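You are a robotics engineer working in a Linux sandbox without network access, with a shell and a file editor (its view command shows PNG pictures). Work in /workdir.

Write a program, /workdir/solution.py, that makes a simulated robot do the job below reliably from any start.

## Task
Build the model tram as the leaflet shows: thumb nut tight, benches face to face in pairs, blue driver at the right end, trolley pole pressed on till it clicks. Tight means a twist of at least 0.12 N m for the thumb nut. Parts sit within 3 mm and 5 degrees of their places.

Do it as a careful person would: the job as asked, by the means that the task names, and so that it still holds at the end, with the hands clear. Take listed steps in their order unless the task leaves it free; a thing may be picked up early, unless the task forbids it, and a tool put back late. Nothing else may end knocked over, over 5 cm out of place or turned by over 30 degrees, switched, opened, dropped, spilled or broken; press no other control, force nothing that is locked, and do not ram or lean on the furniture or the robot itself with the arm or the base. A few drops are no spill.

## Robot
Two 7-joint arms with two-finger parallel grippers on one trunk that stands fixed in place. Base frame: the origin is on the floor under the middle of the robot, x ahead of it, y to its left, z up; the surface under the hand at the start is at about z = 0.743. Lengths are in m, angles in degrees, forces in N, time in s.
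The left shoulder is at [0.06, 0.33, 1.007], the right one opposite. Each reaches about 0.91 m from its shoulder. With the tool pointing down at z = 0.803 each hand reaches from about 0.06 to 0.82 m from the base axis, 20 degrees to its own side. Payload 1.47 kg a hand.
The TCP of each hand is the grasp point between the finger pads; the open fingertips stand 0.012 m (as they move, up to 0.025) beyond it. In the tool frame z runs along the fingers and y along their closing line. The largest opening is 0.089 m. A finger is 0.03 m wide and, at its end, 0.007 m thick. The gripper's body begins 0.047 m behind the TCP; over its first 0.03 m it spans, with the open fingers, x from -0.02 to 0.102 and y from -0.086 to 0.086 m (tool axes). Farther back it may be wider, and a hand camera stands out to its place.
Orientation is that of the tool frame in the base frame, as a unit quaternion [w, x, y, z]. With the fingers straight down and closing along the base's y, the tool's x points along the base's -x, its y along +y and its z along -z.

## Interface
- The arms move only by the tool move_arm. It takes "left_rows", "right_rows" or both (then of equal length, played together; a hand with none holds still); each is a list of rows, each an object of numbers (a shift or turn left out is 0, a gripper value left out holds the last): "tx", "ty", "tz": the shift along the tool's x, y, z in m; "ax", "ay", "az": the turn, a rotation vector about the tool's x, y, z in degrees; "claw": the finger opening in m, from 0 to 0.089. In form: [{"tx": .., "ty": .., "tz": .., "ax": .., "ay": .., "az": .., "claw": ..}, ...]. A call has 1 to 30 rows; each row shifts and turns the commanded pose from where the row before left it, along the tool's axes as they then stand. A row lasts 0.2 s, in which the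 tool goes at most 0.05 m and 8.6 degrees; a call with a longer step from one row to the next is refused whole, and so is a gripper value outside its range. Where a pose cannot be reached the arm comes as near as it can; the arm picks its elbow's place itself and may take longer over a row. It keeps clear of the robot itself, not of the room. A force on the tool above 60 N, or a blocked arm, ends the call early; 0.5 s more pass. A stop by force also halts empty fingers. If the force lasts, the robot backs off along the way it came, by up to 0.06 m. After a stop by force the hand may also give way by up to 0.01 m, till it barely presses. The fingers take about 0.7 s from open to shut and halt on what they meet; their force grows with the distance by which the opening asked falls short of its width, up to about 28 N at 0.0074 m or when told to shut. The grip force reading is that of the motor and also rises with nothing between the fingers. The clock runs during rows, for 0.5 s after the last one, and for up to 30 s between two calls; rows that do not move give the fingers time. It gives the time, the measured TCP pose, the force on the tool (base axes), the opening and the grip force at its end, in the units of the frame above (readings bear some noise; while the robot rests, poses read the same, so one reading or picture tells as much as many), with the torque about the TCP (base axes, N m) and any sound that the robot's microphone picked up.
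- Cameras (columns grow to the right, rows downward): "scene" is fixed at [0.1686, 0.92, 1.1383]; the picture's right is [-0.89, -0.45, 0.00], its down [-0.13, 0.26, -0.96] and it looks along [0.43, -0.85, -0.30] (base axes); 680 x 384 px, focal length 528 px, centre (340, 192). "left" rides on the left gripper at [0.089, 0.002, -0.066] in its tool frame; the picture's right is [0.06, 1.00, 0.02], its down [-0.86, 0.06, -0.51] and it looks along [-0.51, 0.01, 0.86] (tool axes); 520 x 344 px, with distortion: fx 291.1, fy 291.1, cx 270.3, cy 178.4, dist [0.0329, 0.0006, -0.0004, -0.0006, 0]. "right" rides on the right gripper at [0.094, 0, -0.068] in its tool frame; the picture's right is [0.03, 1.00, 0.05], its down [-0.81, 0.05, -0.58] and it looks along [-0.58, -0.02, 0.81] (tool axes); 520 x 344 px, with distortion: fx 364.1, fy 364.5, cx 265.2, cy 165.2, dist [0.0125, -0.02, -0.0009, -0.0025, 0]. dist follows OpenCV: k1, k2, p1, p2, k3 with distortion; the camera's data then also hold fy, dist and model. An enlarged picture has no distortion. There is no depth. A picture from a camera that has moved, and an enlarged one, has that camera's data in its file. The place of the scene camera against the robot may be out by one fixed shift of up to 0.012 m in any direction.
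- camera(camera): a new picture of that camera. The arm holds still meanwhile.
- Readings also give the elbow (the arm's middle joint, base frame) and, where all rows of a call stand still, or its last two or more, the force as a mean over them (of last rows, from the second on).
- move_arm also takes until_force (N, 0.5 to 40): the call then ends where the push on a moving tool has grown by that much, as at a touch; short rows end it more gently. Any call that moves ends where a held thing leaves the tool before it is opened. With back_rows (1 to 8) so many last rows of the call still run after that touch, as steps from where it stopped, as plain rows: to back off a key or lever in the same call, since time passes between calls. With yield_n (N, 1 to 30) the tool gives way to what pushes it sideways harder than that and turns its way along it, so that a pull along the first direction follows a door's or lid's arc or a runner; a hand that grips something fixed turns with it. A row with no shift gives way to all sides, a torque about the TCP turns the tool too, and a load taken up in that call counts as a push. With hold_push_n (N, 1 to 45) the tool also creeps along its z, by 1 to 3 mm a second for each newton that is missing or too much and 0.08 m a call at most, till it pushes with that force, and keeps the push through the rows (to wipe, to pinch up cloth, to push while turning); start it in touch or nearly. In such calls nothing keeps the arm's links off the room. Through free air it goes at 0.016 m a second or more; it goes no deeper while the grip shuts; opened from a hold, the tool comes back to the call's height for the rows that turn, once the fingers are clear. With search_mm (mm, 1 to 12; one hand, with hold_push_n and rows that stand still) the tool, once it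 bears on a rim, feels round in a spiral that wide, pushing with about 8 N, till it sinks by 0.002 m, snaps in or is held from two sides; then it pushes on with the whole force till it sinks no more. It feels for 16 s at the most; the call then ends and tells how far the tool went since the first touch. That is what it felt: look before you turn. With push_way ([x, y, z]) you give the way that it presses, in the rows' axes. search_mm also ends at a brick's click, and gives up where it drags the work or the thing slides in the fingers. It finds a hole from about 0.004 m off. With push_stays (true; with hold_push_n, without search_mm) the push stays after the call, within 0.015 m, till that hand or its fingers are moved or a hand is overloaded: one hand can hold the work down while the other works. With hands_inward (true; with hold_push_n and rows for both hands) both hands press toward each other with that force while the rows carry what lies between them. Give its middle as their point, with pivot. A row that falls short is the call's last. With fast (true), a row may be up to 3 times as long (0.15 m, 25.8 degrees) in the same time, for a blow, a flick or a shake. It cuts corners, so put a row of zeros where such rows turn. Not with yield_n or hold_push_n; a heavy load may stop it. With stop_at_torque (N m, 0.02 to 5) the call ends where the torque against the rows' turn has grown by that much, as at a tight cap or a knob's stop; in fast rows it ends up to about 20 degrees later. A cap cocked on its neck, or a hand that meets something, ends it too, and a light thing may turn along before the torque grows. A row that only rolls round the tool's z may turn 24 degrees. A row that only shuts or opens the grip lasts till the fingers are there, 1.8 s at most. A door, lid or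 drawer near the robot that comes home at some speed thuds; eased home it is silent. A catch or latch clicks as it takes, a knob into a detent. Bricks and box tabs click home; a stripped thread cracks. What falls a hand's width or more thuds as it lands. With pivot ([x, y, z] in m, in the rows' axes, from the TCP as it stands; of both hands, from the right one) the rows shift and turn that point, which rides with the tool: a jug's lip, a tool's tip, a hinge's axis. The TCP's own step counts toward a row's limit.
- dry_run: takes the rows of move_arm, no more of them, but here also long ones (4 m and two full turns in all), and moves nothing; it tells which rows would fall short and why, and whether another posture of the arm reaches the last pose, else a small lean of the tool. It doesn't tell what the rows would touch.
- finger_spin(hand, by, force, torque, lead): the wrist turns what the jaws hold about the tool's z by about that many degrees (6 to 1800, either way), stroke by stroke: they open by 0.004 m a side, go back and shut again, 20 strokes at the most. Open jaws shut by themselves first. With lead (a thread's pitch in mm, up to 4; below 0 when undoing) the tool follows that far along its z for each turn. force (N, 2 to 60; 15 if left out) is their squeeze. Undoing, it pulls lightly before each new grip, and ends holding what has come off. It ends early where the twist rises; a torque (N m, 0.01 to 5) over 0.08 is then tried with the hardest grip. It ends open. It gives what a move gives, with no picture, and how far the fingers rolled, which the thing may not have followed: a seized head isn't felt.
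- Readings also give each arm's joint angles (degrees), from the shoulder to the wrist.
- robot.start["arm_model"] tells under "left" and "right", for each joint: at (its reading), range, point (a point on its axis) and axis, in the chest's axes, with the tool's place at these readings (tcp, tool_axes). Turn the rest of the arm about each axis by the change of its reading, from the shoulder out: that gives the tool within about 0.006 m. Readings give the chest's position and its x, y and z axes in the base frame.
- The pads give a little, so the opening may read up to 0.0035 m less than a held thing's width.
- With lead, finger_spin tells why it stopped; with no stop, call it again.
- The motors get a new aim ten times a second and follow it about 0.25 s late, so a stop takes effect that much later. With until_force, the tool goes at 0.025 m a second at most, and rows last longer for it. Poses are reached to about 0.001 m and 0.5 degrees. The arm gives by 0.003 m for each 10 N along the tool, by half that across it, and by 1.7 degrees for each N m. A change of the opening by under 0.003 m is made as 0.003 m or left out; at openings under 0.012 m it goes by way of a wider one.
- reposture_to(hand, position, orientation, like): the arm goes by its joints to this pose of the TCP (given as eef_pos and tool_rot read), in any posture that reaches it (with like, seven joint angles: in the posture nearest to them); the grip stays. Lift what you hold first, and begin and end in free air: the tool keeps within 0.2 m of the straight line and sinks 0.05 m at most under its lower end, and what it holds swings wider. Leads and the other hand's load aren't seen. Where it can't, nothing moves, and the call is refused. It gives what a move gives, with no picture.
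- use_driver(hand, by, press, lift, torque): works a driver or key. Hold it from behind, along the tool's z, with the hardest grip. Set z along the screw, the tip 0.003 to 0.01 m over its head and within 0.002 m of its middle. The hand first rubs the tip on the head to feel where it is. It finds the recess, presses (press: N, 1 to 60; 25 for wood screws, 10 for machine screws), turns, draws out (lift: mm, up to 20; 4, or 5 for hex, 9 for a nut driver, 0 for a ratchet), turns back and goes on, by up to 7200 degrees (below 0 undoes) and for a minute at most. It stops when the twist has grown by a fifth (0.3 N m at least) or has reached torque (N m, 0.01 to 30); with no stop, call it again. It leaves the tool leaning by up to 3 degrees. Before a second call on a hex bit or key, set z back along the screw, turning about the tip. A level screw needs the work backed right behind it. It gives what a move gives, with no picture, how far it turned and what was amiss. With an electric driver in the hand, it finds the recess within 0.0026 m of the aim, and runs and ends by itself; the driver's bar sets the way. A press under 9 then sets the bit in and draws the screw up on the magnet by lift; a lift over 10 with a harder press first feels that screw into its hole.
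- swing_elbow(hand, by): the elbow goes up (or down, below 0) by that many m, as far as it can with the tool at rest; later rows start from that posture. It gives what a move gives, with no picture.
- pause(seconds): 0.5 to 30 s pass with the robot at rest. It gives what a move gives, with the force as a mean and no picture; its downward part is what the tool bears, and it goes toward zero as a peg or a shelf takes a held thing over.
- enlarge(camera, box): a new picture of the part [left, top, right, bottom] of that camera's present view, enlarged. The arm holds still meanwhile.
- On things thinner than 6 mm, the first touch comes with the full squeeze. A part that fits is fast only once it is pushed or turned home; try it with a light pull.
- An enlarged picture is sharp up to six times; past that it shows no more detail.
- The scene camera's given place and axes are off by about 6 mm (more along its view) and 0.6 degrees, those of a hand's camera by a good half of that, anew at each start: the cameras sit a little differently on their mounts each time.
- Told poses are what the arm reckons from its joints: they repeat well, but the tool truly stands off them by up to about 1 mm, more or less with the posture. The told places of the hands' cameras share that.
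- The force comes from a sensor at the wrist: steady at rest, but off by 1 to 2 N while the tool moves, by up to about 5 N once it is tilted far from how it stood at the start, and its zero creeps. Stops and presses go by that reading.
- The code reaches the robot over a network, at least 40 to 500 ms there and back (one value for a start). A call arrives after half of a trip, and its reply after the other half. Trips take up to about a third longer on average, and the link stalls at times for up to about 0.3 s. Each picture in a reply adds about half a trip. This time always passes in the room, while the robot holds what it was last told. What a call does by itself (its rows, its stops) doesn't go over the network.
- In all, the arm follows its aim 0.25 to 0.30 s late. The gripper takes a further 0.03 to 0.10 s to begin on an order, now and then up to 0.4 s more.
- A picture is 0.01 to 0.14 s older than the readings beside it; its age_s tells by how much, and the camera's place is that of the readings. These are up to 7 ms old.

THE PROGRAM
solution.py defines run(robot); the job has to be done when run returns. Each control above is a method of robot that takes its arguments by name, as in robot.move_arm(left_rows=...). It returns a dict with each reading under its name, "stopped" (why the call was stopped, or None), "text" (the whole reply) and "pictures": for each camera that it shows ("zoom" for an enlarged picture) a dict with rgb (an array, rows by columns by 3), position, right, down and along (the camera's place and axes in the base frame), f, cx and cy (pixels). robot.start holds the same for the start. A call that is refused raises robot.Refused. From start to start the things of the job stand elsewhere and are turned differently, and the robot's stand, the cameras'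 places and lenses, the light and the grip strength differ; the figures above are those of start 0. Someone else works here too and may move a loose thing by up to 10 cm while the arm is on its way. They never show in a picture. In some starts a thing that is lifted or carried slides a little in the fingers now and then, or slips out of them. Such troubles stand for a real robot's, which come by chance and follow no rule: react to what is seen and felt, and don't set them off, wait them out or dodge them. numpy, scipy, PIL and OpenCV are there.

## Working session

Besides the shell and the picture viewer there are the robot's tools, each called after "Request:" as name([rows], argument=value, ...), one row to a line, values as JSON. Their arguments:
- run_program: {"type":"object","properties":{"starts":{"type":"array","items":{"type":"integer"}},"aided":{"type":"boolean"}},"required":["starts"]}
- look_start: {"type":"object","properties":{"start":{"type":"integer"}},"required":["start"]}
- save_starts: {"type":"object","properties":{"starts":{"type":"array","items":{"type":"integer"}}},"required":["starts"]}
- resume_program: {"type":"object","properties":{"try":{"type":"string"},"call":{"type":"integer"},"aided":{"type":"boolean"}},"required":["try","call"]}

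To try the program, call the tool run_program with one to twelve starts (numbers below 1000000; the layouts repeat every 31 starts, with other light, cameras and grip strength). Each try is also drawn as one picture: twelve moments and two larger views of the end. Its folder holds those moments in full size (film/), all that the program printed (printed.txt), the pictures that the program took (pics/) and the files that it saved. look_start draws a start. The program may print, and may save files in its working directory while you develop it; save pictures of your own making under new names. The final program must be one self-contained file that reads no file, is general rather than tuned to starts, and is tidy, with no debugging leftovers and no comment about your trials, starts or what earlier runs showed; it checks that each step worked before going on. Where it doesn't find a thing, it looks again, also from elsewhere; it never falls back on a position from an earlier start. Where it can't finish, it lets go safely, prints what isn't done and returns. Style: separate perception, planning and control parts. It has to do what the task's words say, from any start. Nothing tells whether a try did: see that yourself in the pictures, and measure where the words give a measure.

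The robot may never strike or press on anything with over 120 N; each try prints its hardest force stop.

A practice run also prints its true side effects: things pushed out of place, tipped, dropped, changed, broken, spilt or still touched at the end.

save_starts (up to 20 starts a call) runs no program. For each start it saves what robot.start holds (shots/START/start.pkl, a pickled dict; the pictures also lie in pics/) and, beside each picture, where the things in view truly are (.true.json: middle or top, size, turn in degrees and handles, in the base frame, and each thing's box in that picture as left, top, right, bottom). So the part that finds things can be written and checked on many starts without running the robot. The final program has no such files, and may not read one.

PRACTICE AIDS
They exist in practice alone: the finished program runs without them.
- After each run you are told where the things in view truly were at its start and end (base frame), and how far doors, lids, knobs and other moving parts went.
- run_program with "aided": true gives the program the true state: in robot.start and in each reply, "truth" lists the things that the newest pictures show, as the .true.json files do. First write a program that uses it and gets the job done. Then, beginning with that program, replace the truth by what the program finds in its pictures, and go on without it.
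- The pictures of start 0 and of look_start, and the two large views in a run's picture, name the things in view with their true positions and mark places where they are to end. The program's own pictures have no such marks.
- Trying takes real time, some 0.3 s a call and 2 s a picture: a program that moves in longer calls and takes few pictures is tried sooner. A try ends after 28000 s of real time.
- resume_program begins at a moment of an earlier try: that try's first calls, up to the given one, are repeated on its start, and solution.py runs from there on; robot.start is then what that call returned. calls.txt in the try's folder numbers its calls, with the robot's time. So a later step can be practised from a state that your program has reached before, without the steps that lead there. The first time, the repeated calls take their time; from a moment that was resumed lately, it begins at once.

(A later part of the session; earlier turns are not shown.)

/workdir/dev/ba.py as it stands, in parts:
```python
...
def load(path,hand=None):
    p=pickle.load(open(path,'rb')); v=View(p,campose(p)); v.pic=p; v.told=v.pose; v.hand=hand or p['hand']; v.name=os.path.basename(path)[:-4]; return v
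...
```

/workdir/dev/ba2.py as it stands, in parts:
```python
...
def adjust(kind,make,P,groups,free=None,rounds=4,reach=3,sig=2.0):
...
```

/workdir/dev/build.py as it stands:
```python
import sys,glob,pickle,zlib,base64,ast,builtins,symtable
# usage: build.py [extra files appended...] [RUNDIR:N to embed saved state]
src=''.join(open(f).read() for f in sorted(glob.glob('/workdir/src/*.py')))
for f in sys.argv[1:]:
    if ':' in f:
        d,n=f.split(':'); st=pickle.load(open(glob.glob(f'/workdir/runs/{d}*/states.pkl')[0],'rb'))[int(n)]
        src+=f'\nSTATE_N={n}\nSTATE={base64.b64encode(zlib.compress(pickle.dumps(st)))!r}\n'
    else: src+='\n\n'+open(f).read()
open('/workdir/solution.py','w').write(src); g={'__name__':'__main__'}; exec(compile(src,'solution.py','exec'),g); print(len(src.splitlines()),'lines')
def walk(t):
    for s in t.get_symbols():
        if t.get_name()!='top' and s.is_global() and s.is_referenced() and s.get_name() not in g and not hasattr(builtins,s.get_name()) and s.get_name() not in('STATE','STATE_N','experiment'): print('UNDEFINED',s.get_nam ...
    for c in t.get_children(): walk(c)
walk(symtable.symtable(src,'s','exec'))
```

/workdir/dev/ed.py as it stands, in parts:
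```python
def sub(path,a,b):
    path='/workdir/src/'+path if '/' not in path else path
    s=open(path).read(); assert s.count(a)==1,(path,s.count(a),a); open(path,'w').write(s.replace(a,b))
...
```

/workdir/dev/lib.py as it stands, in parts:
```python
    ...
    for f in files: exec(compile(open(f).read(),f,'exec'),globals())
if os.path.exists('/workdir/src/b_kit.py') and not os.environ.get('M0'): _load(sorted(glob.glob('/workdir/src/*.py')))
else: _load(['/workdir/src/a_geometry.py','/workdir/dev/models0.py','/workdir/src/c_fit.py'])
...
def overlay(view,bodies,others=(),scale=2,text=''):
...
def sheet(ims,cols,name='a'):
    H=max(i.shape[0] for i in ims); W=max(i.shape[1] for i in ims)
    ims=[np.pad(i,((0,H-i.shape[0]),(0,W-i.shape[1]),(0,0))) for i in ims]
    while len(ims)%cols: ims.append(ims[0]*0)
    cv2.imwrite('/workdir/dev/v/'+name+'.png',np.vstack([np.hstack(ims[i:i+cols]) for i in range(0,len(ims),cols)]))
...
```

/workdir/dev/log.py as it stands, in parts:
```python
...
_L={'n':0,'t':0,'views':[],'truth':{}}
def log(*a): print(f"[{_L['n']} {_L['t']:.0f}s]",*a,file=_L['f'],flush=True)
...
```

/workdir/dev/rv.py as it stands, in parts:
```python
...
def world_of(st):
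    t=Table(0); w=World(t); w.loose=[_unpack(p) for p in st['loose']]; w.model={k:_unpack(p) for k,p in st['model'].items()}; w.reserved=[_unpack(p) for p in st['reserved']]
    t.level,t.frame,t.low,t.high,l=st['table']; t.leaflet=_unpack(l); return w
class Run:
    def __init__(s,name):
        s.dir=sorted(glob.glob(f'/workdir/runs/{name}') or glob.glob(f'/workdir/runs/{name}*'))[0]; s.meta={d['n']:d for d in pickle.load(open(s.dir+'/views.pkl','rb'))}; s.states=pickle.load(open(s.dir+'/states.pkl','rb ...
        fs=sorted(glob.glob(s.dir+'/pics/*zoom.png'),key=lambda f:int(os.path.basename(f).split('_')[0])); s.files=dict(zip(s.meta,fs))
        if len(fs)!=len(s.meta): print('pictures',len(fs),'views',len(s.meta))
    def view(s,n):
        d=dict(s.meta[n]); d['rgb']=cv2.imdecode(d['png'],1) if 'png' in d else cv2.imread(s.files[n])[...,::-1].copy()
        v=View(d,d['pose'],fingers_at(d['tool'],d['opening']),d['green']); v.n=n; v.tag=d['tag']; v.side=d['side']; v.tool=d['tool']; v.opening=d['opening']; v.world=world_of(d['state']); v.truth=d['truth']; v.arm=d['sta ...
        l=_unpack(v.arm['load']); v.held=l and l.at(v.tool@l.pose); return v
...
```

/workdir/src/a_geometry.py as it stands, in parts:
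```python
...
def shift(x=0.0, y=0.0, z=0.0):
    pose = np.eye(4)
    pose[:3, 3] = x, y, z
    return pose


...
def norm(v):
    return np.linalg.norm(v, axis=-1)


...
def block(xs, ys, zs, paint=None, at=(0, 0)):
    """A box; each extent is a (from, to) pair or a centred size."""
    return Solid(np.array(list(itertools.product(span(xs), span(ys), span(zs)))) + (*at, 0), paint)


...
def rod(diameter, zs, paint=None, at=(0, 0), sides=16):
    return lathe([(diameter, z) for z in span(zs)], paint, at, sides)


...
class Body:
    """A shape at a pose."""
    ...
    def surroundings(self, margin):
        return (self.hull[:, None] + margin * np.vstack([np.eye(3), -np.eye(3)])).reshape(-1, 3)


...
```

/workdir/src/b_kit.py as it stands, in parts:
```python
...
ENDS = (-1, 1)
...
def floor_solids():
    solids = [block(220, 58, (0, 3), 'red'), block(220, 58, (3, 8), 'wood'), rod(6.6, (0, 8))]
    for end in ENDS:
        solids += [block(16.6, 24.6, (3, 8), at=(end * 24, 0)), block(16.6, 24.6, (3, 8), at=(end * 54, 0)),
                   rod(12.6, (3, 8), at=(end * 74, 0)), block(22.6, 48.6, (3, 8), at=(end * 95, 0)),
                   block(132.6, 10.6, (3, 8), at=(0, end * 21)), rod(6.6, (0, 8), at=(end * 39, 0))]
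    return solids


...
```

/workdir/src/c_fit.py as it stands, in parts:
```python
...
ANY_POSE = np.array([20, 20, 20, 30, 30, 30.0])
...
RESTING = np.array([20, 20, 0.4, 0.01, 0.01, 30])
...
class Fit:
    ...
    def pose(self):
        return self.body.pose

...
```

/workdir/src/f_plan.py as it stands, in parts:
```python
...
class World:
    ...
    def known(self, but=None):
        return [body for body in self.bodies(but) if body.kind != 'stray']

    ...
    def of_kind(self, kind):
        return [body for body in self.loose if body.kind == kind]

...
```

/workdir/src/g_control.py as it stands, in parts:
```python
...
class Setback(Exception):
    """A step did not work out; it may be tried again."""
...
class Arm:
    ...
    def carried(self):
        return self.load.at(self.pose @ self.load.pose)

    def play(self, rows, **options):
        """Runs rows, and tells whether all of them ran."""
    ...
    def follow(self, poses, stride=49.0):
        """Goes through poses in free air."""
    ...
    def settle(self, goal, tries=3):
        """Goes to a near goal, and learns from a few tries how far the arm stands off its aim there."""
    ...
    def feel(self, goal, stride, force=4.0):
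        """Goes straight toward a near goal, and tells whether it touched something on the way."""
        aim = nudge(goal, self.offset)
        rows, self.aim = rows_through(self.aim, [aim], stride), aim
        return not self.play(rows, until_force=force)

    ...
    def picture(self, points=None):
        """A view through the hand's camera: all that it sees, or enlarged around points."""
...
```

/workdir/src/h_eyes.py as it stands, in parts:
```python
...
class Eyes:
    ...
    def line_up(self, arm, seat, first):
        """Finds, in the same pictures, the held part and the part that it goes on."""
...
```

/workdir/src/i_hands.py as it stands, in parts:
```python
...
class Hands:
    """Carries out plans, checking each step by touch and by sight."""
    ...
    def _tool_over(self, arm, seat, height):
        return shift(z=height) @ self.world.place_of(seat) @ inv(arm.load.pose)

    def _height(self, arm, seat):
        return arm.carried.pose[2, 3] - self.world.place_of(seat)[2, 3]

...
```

View /workdir/dev/v/a.png

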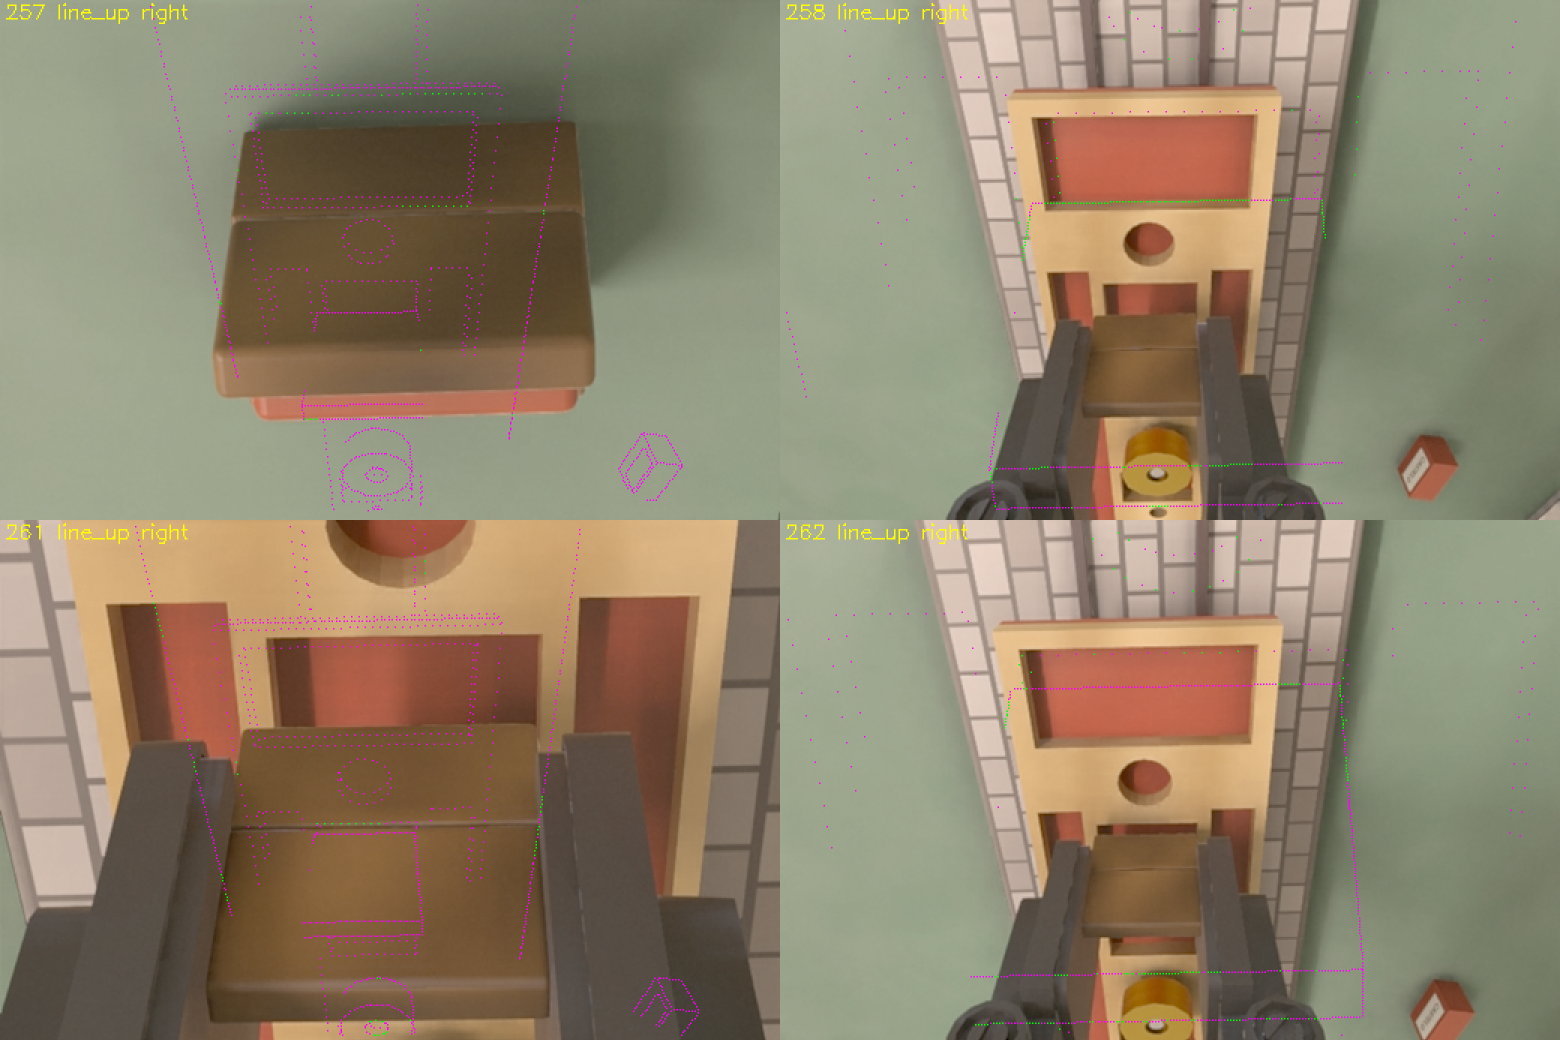

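```bash
cd /workdir && ls runs/020_start7/pics | head -80; ls runs/020_start7
```

```text
247_zoom.json
247_zoom.png
248_left.json
248_left.png
249_right.json
249_right.png
255_zoom.json
255_zoom.png
259_zoom.json
259_zoom.png
268_zoom.json
268_zoom.png
269_zoom.json
269_zoom.png
272_zoom.json
272_zoom.png
273_zoom.json
273_zoom.png
285_zoom.json
285_zoom.png
290_zoom.json
290_zoom.png
298_zoom.json
298_zoom.png
299_zoom.json
299_zoom.png
302_zoom.json
302_zoom.png
303_zoom.json
303_zoom.png
309_zoom.json
309_zoom.png
310_zoom.json
310_zoom.png
317_zoom.json
317_zoom.png
318_zoom.json
318_zoom.png
324_zoom.json
324_zoom.png
325_zoom.json
325_zoom.png
331_zoom.json
331_zoom.png
332_zoom.json
332_zoom.png
339_zoom.json
339_zoom.png
340_zoom.json
340_zoom.png
calls.txt
film
film.png
log.txt
pics
printed.txt
solution.py
states.pkl
views.pkl
```

```bash
cd /workdir/dev && python3 - <<'E'
from ed import *
s=open('rv.py').read()
s=s.replace("s.files=dict(zip(s.meta,fs))\n        if len(fs)!=len(s.meta): print('pictures',len(fs),'views',len(s.meta))","s.files=dict(zip(s.meta,fs[len(fs)-len(s.meta):]))\n        if abs(len(fs)-len(s.meta))>1: print('pictures',len(fs),'views',len(s.meta))")
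open('rv.py','w').write(s)
E
cat ed.py; K=1.5 python3 rv.py 020 261 262 269 297
```

```text
def sub(path,a,b):
    path='/workdir/src/'+path if '/' not in path else path
    s=open(path).read(); assert s.count(a)==1,(path,s.count(a),a); open(path,'w').write(s.replace(a,b))
def between(path,a,b,new):
    path='/workdir/src/'+path if '/' not in path else path
    s=open(path).read(); i=s.index(a); j=s.index(b,i) if b else len(s); open(path,'w').write(s[:i]+new+s[j:])
```

View /workdir/dev/v/a.png

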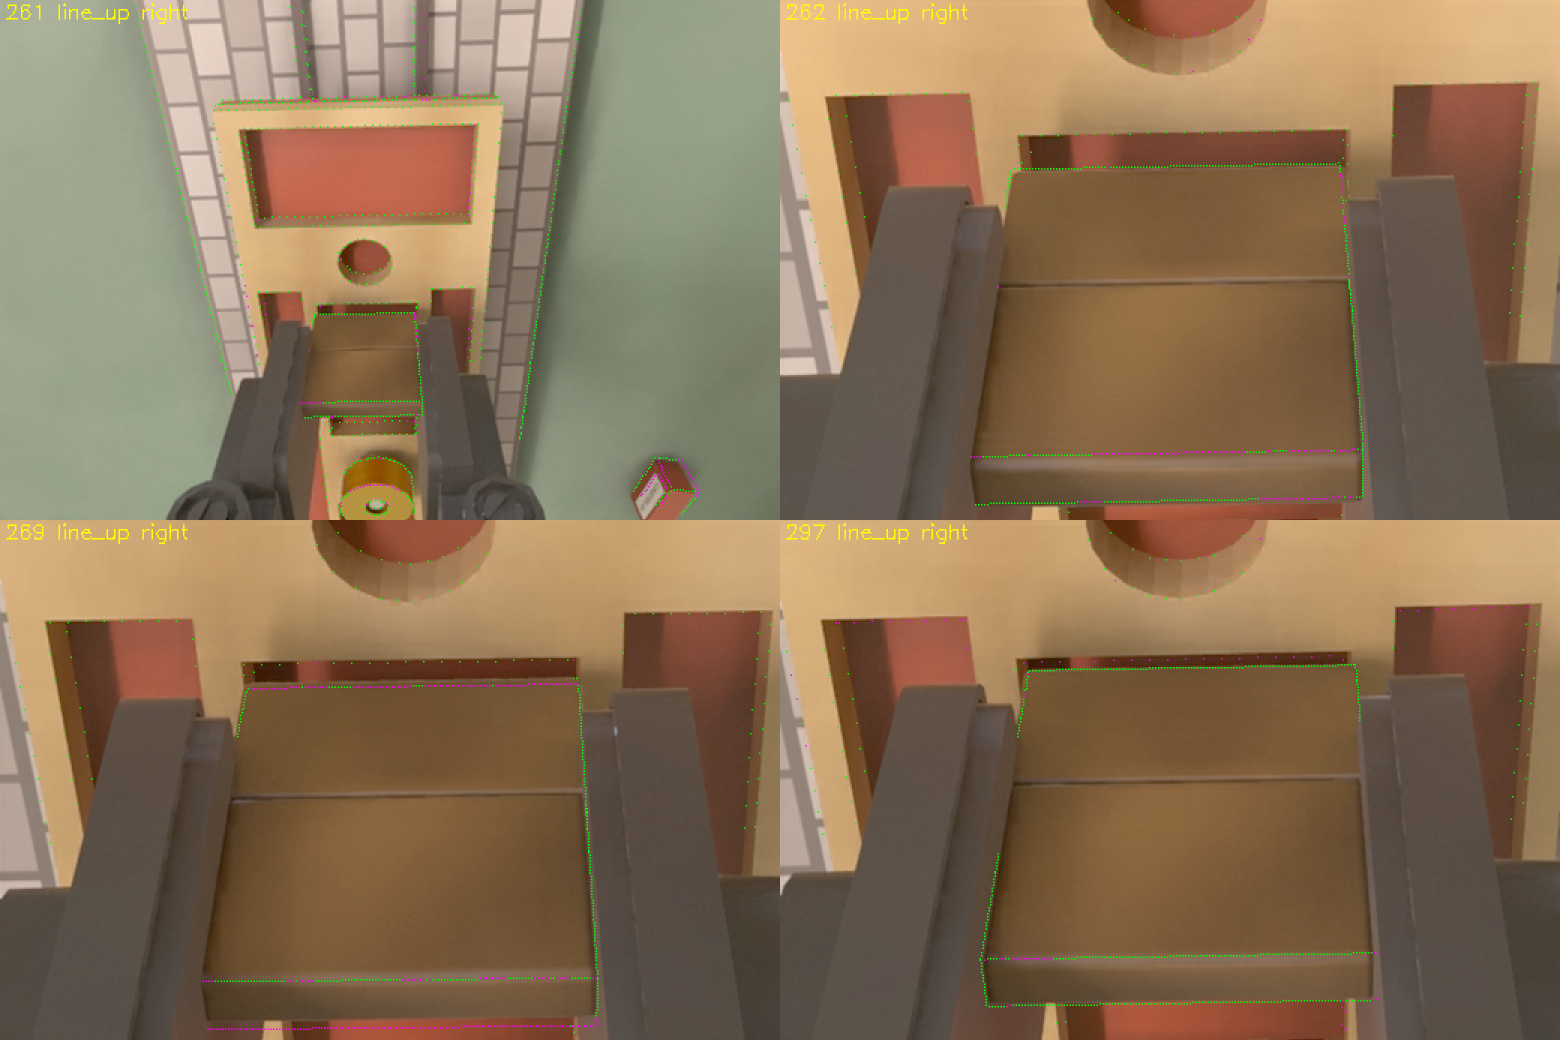

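```bash
cd /workdir/dev && cat > t13.py <<'E'
from ba2 import *
def make(L,W,h0,h1,hp,bx,by,b1,b2,fd,fx,cx,cy,cc,sx,sy,sc):
    solids = [block(L, W, (0, h0), 'red'), block(L, W, (h0, h1), 'wood'), rod(6.6, (0, h1))]
    for end in ENDS:
        solids += [block(bx, by, (h0, h1), at=(end * b1, 0)), block(bx, by, (h0, h1), at=(end * b2, 0)),
                   rod(fd, (h0, h1), at=(end * fx, 0)), block(cx, cy, (h0, h1), at=(end * cc, 0)),
                   block(sx, sy, (h0, h1), at=(0, end * sc)), rod(6.6, (0, h1), at=(end * 39, 0))]
    return solids
P=dict(L=220,W=58,h0=3,h1=8,hp=3,bx=16.6,by=24.6,b1=24,b2=54,fd=12.6,fx=74,cx=22.6,cy=48.6,cc=95,sx=132.6,sy=10.6,sc=21)
R=Run('020'); groups=[]
for ns in ([257,258],[261,262],[268,269],[296,297]):
    V=[R.view(n) for n in ns]; w=V[-1].world; b=w.model['floor']
    groups.append((b.pose,V,[*w.known(b),V[-1].held],ANY_POSE/5))
free=[k for k in P if k not in('L','W','hp','h1')]
adjust('floor',make,P,groups,free)
R=Run('016'); g2=[]
for n,d in R.meta.items():
    if d['tag']=='_calibrate':
        v=R.view(n); w=world_of(R.states[min(R.states)]); b=w.of_kind('floor')[0]
        v.pose=v.pose@R.states[min(R.states)]['arms'][v.side]['correction']
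        g2.append((b.pose,[v],[],ANY_POSE/5))
adjust('floor',make,P,g2,free)
adjust('floor',make,P,g2+groups,free+['W'])
E
python3 t13.py; python3 - <<'E'
import json,glob
for f in glob.glob('/workdir/shots/7/pics/*true.json'):
    d=json.load(open(f))
    for t in (d if isinstance(d,list) else d.get('things',d)):
        print({k:v for k,v in t.items() if k in('name','size','size_m')})
    break
E
```

```text
floor q [0.9  0.9  0.9  0.89] h0=3.07(0.07) bx=16.81(0.95) by=24.93(0.06) b1=23.93(0.47) b2=54.03(0.49) fd=12.78(0.09) fx=73.97(0.08) cx=22.60(0.10) cy=48.95(0.15) cc=94.92(0.06) sx=132.67(0.11) sy=10.69(0.04) sc=20.97(0.02)
floor q [0.94 0.82 0.85 0.71 0.93 0.94 0.91 0.8  0.76 0.8  0.92 0.9 ] h0=3.61(0.11) bx=16.79(0.10) by=24.62(0.12) b1=24.05(0.07) b2=53.99(0.09) fd=12.64(0.18) fx=73.99(0.14) cx=22.50(0.11) cy=48.46(0.17) cc=94.93(0.08) sx=132.67(0.26) sy=10.50(0.06) sc=20.98(0.04)
floor q [0.93 0.84 0.85 0.71 0.91 0.96 0.89 0.8  0.75 0.79 0.9  0.92 0.89 0.9  0.9  0.9 ] h0=3.22(0.06) bx=16.87(0.09) by=24.84(0.05) b1=24.04(0.07) b2=54.00(0.06) fd=12.76(0.08) fx=74.00(0.06) cx=22.56(0.07) cy=48.74(0.12) cc=94.95(0.05) sx=132.68(0.10) sy=10.63(0.03) sc=20.97(0.02) W=57.97(0.07)
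{'name': 'cobbled plinth', 'size': [0.26, 0.11, 0.064]}
{'name': 'wheelset', 'size': [0.022, 0.052, 0.022]}
{'name': 'wheelset', 'size': [0.022, 0.052, 0.022]}
{'name': 'tram truck', 'size': [0.108, 0.05, 0.026]}
{'name': 'tram floor', 'size': [0.22, 0.058, 0.008]}
{'name': 'tram bench', 'size': [0.016, 0.024, 0.029]}
{'name': 'tram bench', 'size': [0.016, 0.024, 0.029]}
{'name': 'tram bench', 'size': [0.016, 0.024, 0.029]}
{'name': 'tram bench', 'size': [0.016, 0.024, 0.029]}
{'name': 'driver figure', 'size': [0.012, 0.012, 0.039]}
{'name': 'passenger figure', 'size': [0.012, 0.012, 0.039]}
{'name': 'tram side', 'size': [0.132, 0.01, 0.056]}
{'name': 'tram side', 'size': [0.132, 0.01, 0.056]}
{'name': 'tram cab', 'size': [0.022, 0.048, 0.056]}
{'name': 'tram cab', 'size': [0.022, 0.048, 0.056]}
{'name': 'tram roof', 'size': [0.224, 0.056, 0.031]}
```

```bash
cd /workdir && python3 - <<'E'
import sys; sys.path.insert(0,'dev')
from ed import *
sub('b_kit.py',"""block(16.6, 24.6, (3, 8), at=(end * 24, 0)), block(16.6, 24.6, (3, 8), at=(end * 54, 0)),
                   rod(12.6, (3, 8), at=(end * 74, 0)), block(22.6, 48.6, (3, 8), at=(end * 95, 0)),
                   block(132.6, 10.6, (3, 8), at=(0, end * 21))""","""block(16.8, 24.8, (3, 8), at=(end * 24, 0)), block(16.8, 24.8, (3, 8), at=(end * 54, 0)),
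                   rod(12.8, (3, 8), at=(end * 74, 0)), block(22.7, 48.7, (3, 8), at=(end * 95, 0)),
                   block(132.7, 10.7, (3, 8), at=(0, end * 21))""")
E
cat > dev/e1.py <<'E'
def _insert(self, arm, seat):
    for attempt in range(3):
        self.eyes.line_up(arm, seat, False)
        arm.settle(self._tool_over(arm, seat, seat.depth + 3),2)
        arm.feel(self._tool_over(arm, seat, -4), 1.5)
        log('raw',arm.pose[:3,3]); h=self._height(arm, seat)
        if seat.kind == 'pole':
            arm.play([{}]*5,hold_push_n=10,search_mm=3); log(arm.text[-500:]); self._height(arm,seat); arm.picture()
            arm.play([{}]*15,hold_push_n=40); log(arm.text[-500:]); self._height(arm,seat); arm.picture()
            return
        if h>1.5:
            t=_L['t']; arm.play([{}]*5,hold_push_n=8,search_mm=3); arm.aim=arm.pose
            log('search',_L['t']-t,arm.stopped,arm.pose[:3,3]); h=self._height(arm, seat)
        if h<1.5: return
        arm.picture(arm.carried.surroundings(10))
        arm.follow([shift(z=4) @ arm.aim])
    raise Setback(f'the {seat.name} does not go in')
Hands._insert=_insert
E
python3 dev/build.py dev/log.py dev/e1.py 020:245
```

```text
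2234 lines
```

Request:
resume_program(try="020_start7", call=245, aided=true)

```text
start 7: the program ran to its end; ended at 849 s after 176 calls; force stops 0; side effects: none; picture: runs/021_start7/film.png
truly, at the start (base frame, m): cobbled plinth middle [0.623, -0.021, 0.78], turned -79.0 degrees; wheelset middle [0.61, -0.36, 0.759], turned 125.0 degrees; wheelset middle [0.425, -0.472, 0.759], turned -81.0 degrees; tram truck middle [0.483, 0.136, 0.761], turned -18.0 degrees; tram floor middle [0.462, -0.069, 0.752], turned 80.0 degrees; tram bench middle [0.442, 0.234, 0.763], turned 89.0 degrees; tram bench middle [0.601, -0.266, 0.763], turned -142.0 degrees; tram bench middle [0.48, -0.342, 0.763], turned 11.0 degrees; tram bench middle [0.445, 0.514, 0.763], turned -92.0 degrees; driver figure middle [0.663, -0.269, 0.768], turned -105.0 degrees; passenger figure middle [0.539, -0.187, 0.768], turned -116.0 degrees; tram side middle [0.52, 0.32, 0.78], turned -72.0 degrees; tram side middle [0.562, 0.334, 0.78], turned 108.0 degrees; tram cab middle [0.439, -0.375, 0.776], turned -61.0 degrees; tram cab middle [0.571, -0.525, 0.776], turned -117.0 degrees; tram roof middle [0.772, 0.347, 0.764], turned 81.0 degrees
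truly, at the end (base frame, m): cobbled plinth middle [0.618, -0.019, 0.78], turned -80.0 degrees; tram truck middle [0.618, -0.02, 0.785], turned -80.0 degrees; tram floor middle [0.617, -0.02, 0.796], turned -81.0 degrees; tram bench middle [0.622, -0.043, 0.81], turned -81.0 degrees; tram bench middle [0.609, 0.033, 0.81], turned -81.0 degrees; tram bench middle [0.626, -0.073, 0.81], turned 99.0 degrees; tram bench middle [0.614, 0.004, 0.81], turned 99.0 degrees; driver figure middle [0.663, -0.269, 0.768], turned -105.0 degrees; passenger figure middle [0.539, -0.187, 0.768], turned -116.0 degrees; tram side middle [0.52, 0.32, 0.78], turned -72.0 degrees; tram side middle [0.562, 0.334, 0.78], turned 108.0 degrees; tram cab middle [0.439, -0.375, 0.776], turned -61.0 degrees; tram cab middle [0.571, -0.525, 0.776], turned -117.0 degrees; tram roof middle [0.772, 0.347, 0.764], turned 81.0 degrees; destination box middle [0.757, -0.074, 0.757], turned -1.0 degrees; destination box middle [0.56, -0.449, 0.757], turned 131.0 degrees
Setback: the left arm fell short
Setback: the right arm fell short
Giving up no bench can be found
Not done: driver, passenger, near side, far side, right cab, left cab, roof, right destination box, left destination box, trolley pole
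```

```bash
cd /workdir && grep -v 'fit check_load\|fit line_up' runs/021_start7/log.txt | cut -c1-330 | head -90
```

```text
[247 0s] PLAN bench 1 right bench [ 600. -266.  763.] cost 0.0 w24 lean 0 seat
[251 539s]     fit _fit_or_forget bench q=0.74 n=688 [-0.47 -1.24 -0.8  -0.    0.    1.07]
[255 546s]   grasp 24.0/24 [-0.54  0.    0.34  0.   -0.29  0.  ] [-1.1  1.   1.1]
[266 558s]     settled [-0.29  0.22 -0.04  0.02 -0.22  0.08] offset [ 0.85 -1.06 -0.06 -0.04 -0.   -0.42]
[267 560s] raw [613.4  29.  827.3]
[267 560s]   HEIGHT bench 1 -0.33 F [-1.   0.5  0.8] T [-0.17 -0.17 -0.01] off [ 1.04  0.6  -0.33]
[270 563s]     fit check_seated floor q=0.95 n=260 [-0.18  0.21 -0.01  0.    0.    0.  ]
[270 563s]     fit check_seated bench q=0.89 n=362 [ 0.4  -0.78 -1.19 -1.68  0.09 -0.24]
[270 563s] PLAN bench 2 left bench [445. 515. 763.] cost 0.0 w24 lean 0 seat
[276 574s]     fit _fit_or_forget bench q=0.73 n=601 [-0.28 -1.12 -1.07 -0.   -0.    0.04]
[280 581s]   grasp 24.0/24 [ 0.07  0.   -0.34  0.    0.24  0.  ] [ 0.2 -0.3 -0.5]
[291 596s]     settled [-0.26 -0.16  0.72  0.09  0.04  0.33] offset [ 1.62  1.11 -0.19  0.02  0.15 -0.21]
[292 598s] raw [618.9  -0.8 830.8]
[292 598s]   HEIGHT bench 2 3.53 F [ 0.5 -0.2 -0.1] T [0.04 0.08 0.  ] off [-0.62  0.01  3.53]
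[293 604s]    < move_arm left joints allow a turn about the tool's z of: [150.0, -240.0] | the left tool went since the first touch: [-0.0016, 0.0043, -0.0053] | stopped in row 5 (left hand): it sank and bears again, or is held from two sides; the commanded pose is now the measured one
[293 604s] search 5.399999999999977 stopped in row 5 (left hand): it sank and bears again, or is held from two sides; the commanded pose is now the measured one [618.1   3.2 825.4]
[293 604s]   HEIGHT bench 2 -1.88 F [ 0.3 -0.6  0.4] T [0.02 0.01 0.  ] off [ 3.33  0.23 -1.88]
[296 607s]     fit check_seated floor q=0.94 n=283 [-0.32  0.3   0.05  0.    0.   -0.01]
[296 607s]     fit check_seated bench q=0.82 n=358 [-0.56  1.65 -1.19  2.17  0.5  -0.07]
[296 607s] PLAN bench 3 left bench [443. 235. 763.] cost 0.0 w24 lean 0 seat
[300 615s]     fit _fit_or_forget bench q=0.80 n=874 [-1.47 -0.69 -1.38 -0.   -0.   -0.17]
[304 622s]   grasp 24.0/24 [ 0.11  0.    0.38  0.   -0.16  0.  ] [ 0.2 -0.1 -0.7]
[315 639s]     settled [ 0.65  0.04 -0.29 -0.29  0.01  0.11] offset [ 0.09 -0.79 -1.51  0.08  0.01  0.02]
[316 641s] raw [626.8 -44.9 831.7]
[316 641s]   HEIGHT bench 3 4.21 F [ 0.4 -0.2 -0.2] T [ 0.01  0.06 -0.01] off [0.46 0.16 4.21]
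[317 658s] search 17.300000000000068 None [623.6 -41.9 827. ]
[317 658s]   HEIGHT bench 3 -0.47 F [ 1.9 -6.1  7.5] T [-0.08  0.05  0.1 ] off [-2.82 -2.08 -0.47]
[319 661s] SETBACK the left arm fell short
[319 661s] PLAN bench 3 right bench [ 480. -342.  762.] cost 6.6 w24 lean 0 [ 560. -320.  749.]
[325 671s]     fit _fit_or_forget bench q=0.76 n=892 [-0.71 -0.39 -0.41  0.    0.    0.22]
[329 678s]   grasp 24.0/24 [0.17 0.   0.67 0.   0.25 0.  ] [-1.3  0.9  1.1]
[335 690s]     note bench [ 560. -320.  763.] -120 [0. 0. 1.]
[337 693s] PLAN bench 4 right bench [ 560. -320.  763.] cost 0.0 w24 lean 0 seat
[341 701s]     fit _fit_or_forget bench q=0.75 n=655 [-1.49 -3.17 -1.41 -0.    0.   -0.06]
[345 708s]   grasp 24.0/24 [-0.29  0.    0.06  0.   -0.22  0.  ] [-1.2  0.8  1.2]
[356 722s]     settled [-0.76  0.11  0.09 -0.09 -0.02  0.14] offset [-0.73 -1.16  0.03  0.24  0.13  0.06]
[357 724s] raw [630.  -73.8 830.2]
[357 724s]   HEIGHT bench 4 3.89 F [-1.2  1.   1.1] T [-0.11 -0.16 -0.01] off [ 0.53 -0.15  3.89]
[358 742s] search 17.899999999999977 None [625.1 -72.1 825.7]
[358 742s]   HEIGHT bench 4 -0.62 F [-4.  -6.  12.2] T [-0.21 -0.22 -0.03] off [ 2.94  4.14 -0.62]
[360 745s] SETBACK the right arm fell short
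[371 764s]     note stray [507. 409. 760.] 11 [0. 0. 1.]
[393 797s]     note side [520. 321. 781.] -72 [ 0. -0.  1.]
[409 825s]     note stray [ 450. -391.  762.] 31 [0. 0. 1.]
[413 832s]     note pole [ 785. -276.  755.] -74 [ 0.14  0.99 -0.03]
[421 849s] END real 281 cpu 18
```

```bash
cd /workdir/dev && cat > t14.py <<'E'
from ba2 import *
def make(x0,x1,w,z0,z1,bx0,bx1,bw,z2,cx1,cw,cz):
    return [block((x0,x1), w, (z0, z1), 'brown'), block((bx0, bx1), bw, (z1, z2), 'brown'), block((bx1, cx1), cw, (z1, cz), 'red')]
P=dict(x0=-7.8,x1=7.8,w=23.6,z0=0.2,z1=13,bx0=-7.8,bx1=-4.2,bw=23.6,z2=28.7,cx1=7.5,cw=22.6,cz=14.6)
R=Run('021'); groups=[]
for n,d in R.meta.items():
    if d['tag']=='locate':
        v=R.view(n); w=v.world; b=min(w.of_kind('bench'),key=lambda b:norm(b.middle-v.tool[:3,3])); p=b.pose.copy(); p[2,3]=w.table.level
        groups.append((p,[v],w.known(b),RESTING*(1,1,.05,1,1,1)))
    if d['tag']=='check_seated':
        v=R.view(n); w=v.world; b=list(w.model.values())[-1]
        groups.append((b.pose,[v],w.known(b),RESTING*(1,1,.05,1,1,1)))
print(w.table.level)
P,poses,sh=adjust('bench',make,P,groups,sig=.5)
sheet([overlay(v,[Body('bench',p,sh)],scale=1) for p,g in zip(poses,groups) for v in g[1]],3)
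E
python3 t14.py; grep -h "CAL" ../runs/016*/log.txt
```

```text
748.5105099727314
bench q [0.94 0.87 0.88 0.87 0.76 0.88 0.92] x0=-7.93(0.24) x1=7.81(0.23) w=23.81(0.06) z0=0.80(0.28) z1=12.69(0.25) bx0=-7.82(0.23) bx1=-4.27(0.22) bw=23.72(0.05) z2=28.39(0.22) cx1=7.72(0.23) cw=22.92(0.08) cz=14.65(0.25)
[44 70s] CAL right 748.61 [ 4.56  0.46 -9.7  -0.22  0.23 -0.38]
[66 102s] CAL left 748.41 [ 0.27 -0.17 -4.32 -0.19  0.14 -0.26]
```

View /workdir/dev/v/a.png

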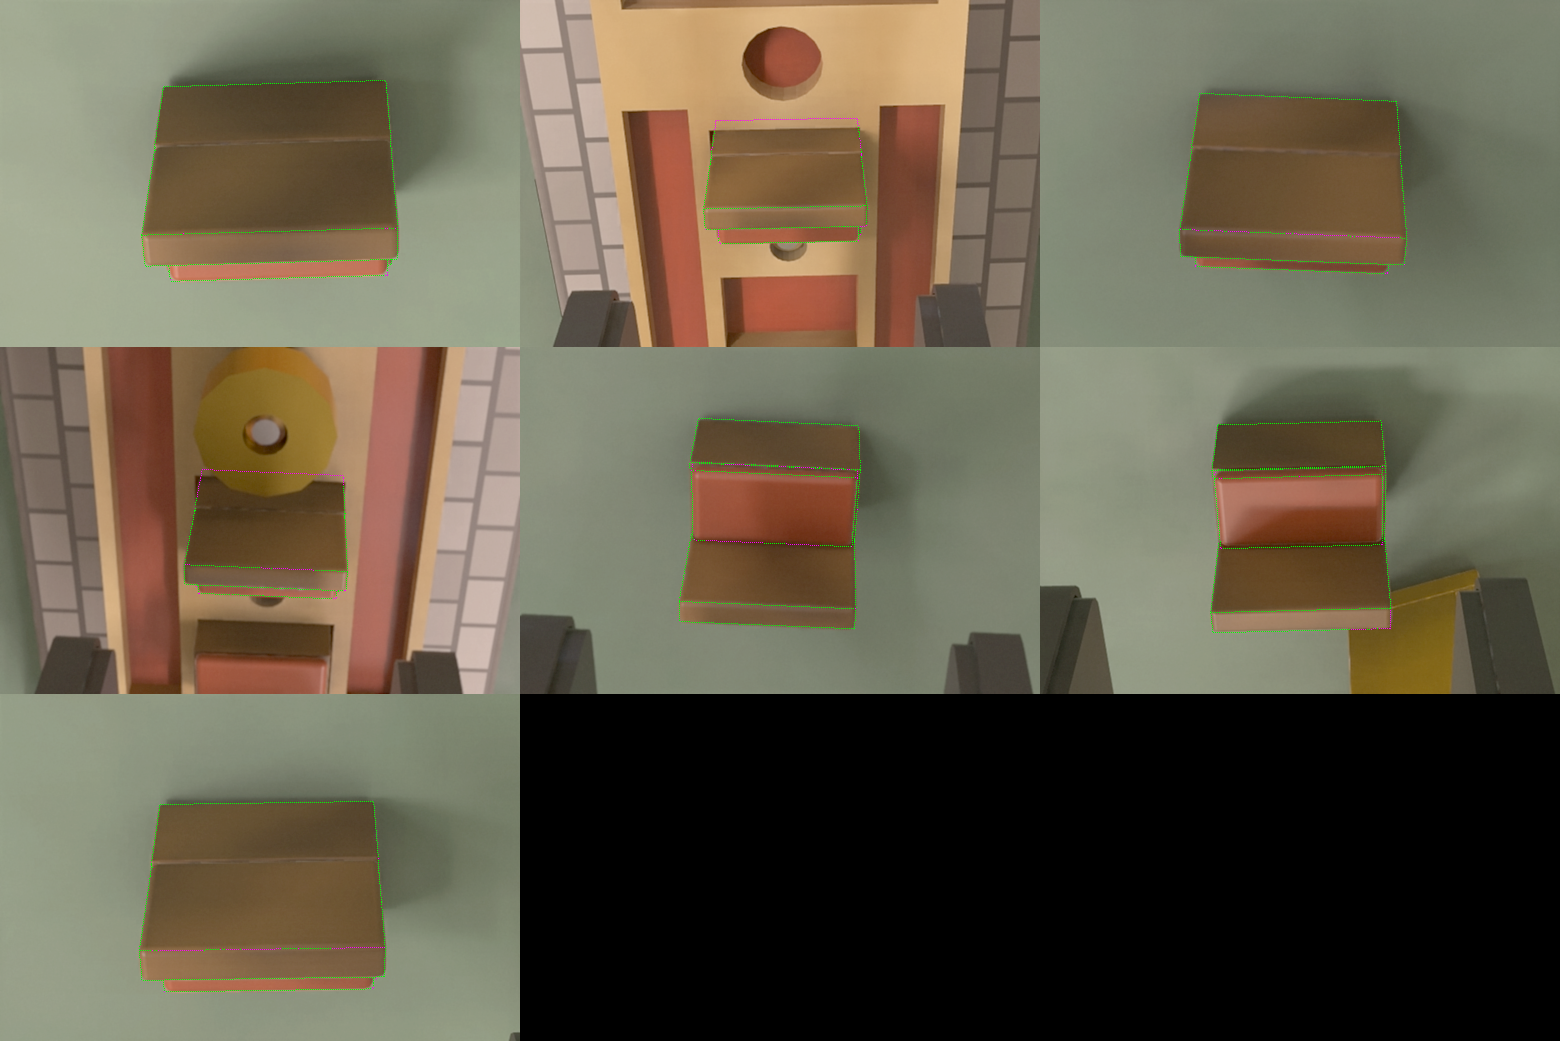

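```bash
cd /workdir/dev && python3 - <<'E'
from rv import *
R=Run('021')
for t in R.meta[296]['truth']: print(t)
E
grep -n "spun\|finger_spin" ../runs/020_start7/log.txt | cut -c1-400; sed -n '225,250p' ../runs/020_start7/calls.txt | cut -c1-160
```

```text
{'name': 'cobbled plinth', 'centre': [0.623, -0.021, 0.78], 'size': [0.26, 0.11, 0.064], 'yaw': -79.0, 'tilt': 0, 'foot_top_z': [0.748, 0.812]}
{'name': 'tram truck', 'centre': [0.623, -0.022, 0.785], 'size': [0.108, 0.05, 0.026], 'yaw': -79.0, 'tilt': 0, 'foot_top_z': [0.772, 0.798]}
{'name': 'tram floor', 'centre': [0.623, -0.022, 0.796], 'size': [0.22, 0.058, 0.008], 'yaw': -80.0, 'tilt': 0, 'foot_top_z': [0.792, 0.8]}
{'name': 'tram bench', 'centre': [0.442, 0.234, 0.763], 'size': [0.016, 0.024, 0.029], 'yaw': 89.0, 'tilt': 0, 'foot_top_z': [0.748, 0.777]}
{'name': 'tram bench', 'centre': [0.614, 0.031, 0.81], 'size': [0.016, 0.024, 0.029], 'yaw': -80.0, 'tilt': 0, 'foot_top_z': [0.795, 0.824]}
{'name': 'tram bench', 'centre': [0.48, -0.342, 0.763], 'size': [0.016, 0.024, 0.029], 'yaw': 11.0, 'tilt': 0, 'foot_top_z': [0.748, 0.777]}
{'name': 'tram bench', 'centre': [0.618, 0.002, 0.81], 'size': [0.016, 0.024, 0.029], 'yaw': 100.0, 'tilt': 0, 'foot_top_z': [0.795, 0.824]}
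{'name': 'driver figure', 'centre': [0.663, -0.269, 0.768], 'size': [0.012, 0.012, 0.039], 'yaw': -105.0, 'tilt': 0, 'foot_top_z': [0.748, 0.788]}
{'name': 'passenger figure', 'centre': [0.539, -0.187, 0.768], 'size': [0.012, 0.012, 0.039], 'yaw': -116.0, 'tilt': 0, 'foot_top_z': [0.748, 0.788]}
{'name': 'tram side', 'centre': [0.52, 0.32, 0.78], 'size': [0.132, 0.01, 0.056], 'yaw': -72.0, 'tilt': 0, 'foot_top_z': [0.752, 0.808]}
{'name': 'tram side', 'centre': [0.562, 0.334, 0.78], 'size': [0.132, 0.01, 0.056], 'yaw': 108.0, 'tilt': 0, 'foot_top_z': [0.752, 0.808]}
{'name': 'tram cab', 'centre': [0.439, -0.375, 0.776], 'size': [0.022, 0.048, 0.056], 'yaw': -61.0, 'tilt': 0, 'foot_top_z': [0.748, 0.804]}
{'name': 'tram cab', 'centre': [0.571, -0.525, 0.776], 'size': [0.022, 0.048, 0.056], 'yaw': -117.0, 'tilt': 0, 'foot_top_z': [0.748, 0.804]}
{'name': 'tram roof', 'centre': [0.772, 0.347, 0.764], 'size': [0.224, 0.056, 0.031], 'yaw': 81.0, 'tilt': 0, 'foot_top_z': [0.748, 0.779]}
{'name': 'destination box', 'centre': [0.757, -0.074, 0.757], 'size': [0.012, 0.026, 0.017], 'yaw': -1.0, 'tilt': 0, 'foot_top_z': [0.748, 0.765]}
{'name': 'destination box', 'centre': [0.56, -0.449, 0.757], 'size': [0.012, 0.026, 0.017], 'yaw': 131.0, 'tilt': 0, 'foot_top_z': [0.748, 0.765]}
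15:[240 437s]    < finger_spin fingers rolled: 960.0 | strokes: 6
16:[240 437s]     spun [624.2 -21.7 832.9] 29.6 [-0.8  0.5  0.6] [-0.07 -0.13  0.  ] -160.5
17:[241 506s]    < finger_spin fingers rolled: 1080.0 | strokes: 7
18:[241 506s]     spun [624.  -21.4 830.5] 29.6 [-1.1  1.   1.3] [-0.15 -0.17  0.  ] -161.0
19:[242 530s]    < finger_spin fingers rolled: 144.0 | strokes: 3 | stopped: the twist at the wrist rose to the torque asked for
20:[242 530s]     spun [622.9 -21.7 830. ] 29.6 [-1.1  1.1  1. ] [-0.15 -0.17  0.  ] -81.9
225 360.4 s move_arm
226 361.5 s move_arm
227 363.0 s move_arm
228 363.2 s dry_run
229 367.3 s move_arm
230 367.4 s enlarge
231 367.6 s enlarge
232 369.4 s move_arm
233 370.5 s move_arm
234 370.6 s enlarge
235 370.8 s enlarge
236 372.6 s move_arm
237 374.1 s move_arm
238 375.6 s move_arm
239 377.8 s move_arm
240 436.9 s finger_spin
241 505.8 s finger_spin
242 529.7 s finger_spin
243 530.6 s move_arm
244 532.3 s move_arm
245 532.4 s enlarge
246 534.4 s move_arm
247 534.5 s dry_run
248 538.6 s move_arm
249 538.7 s enlarge
250 540.5 s move_arm
```

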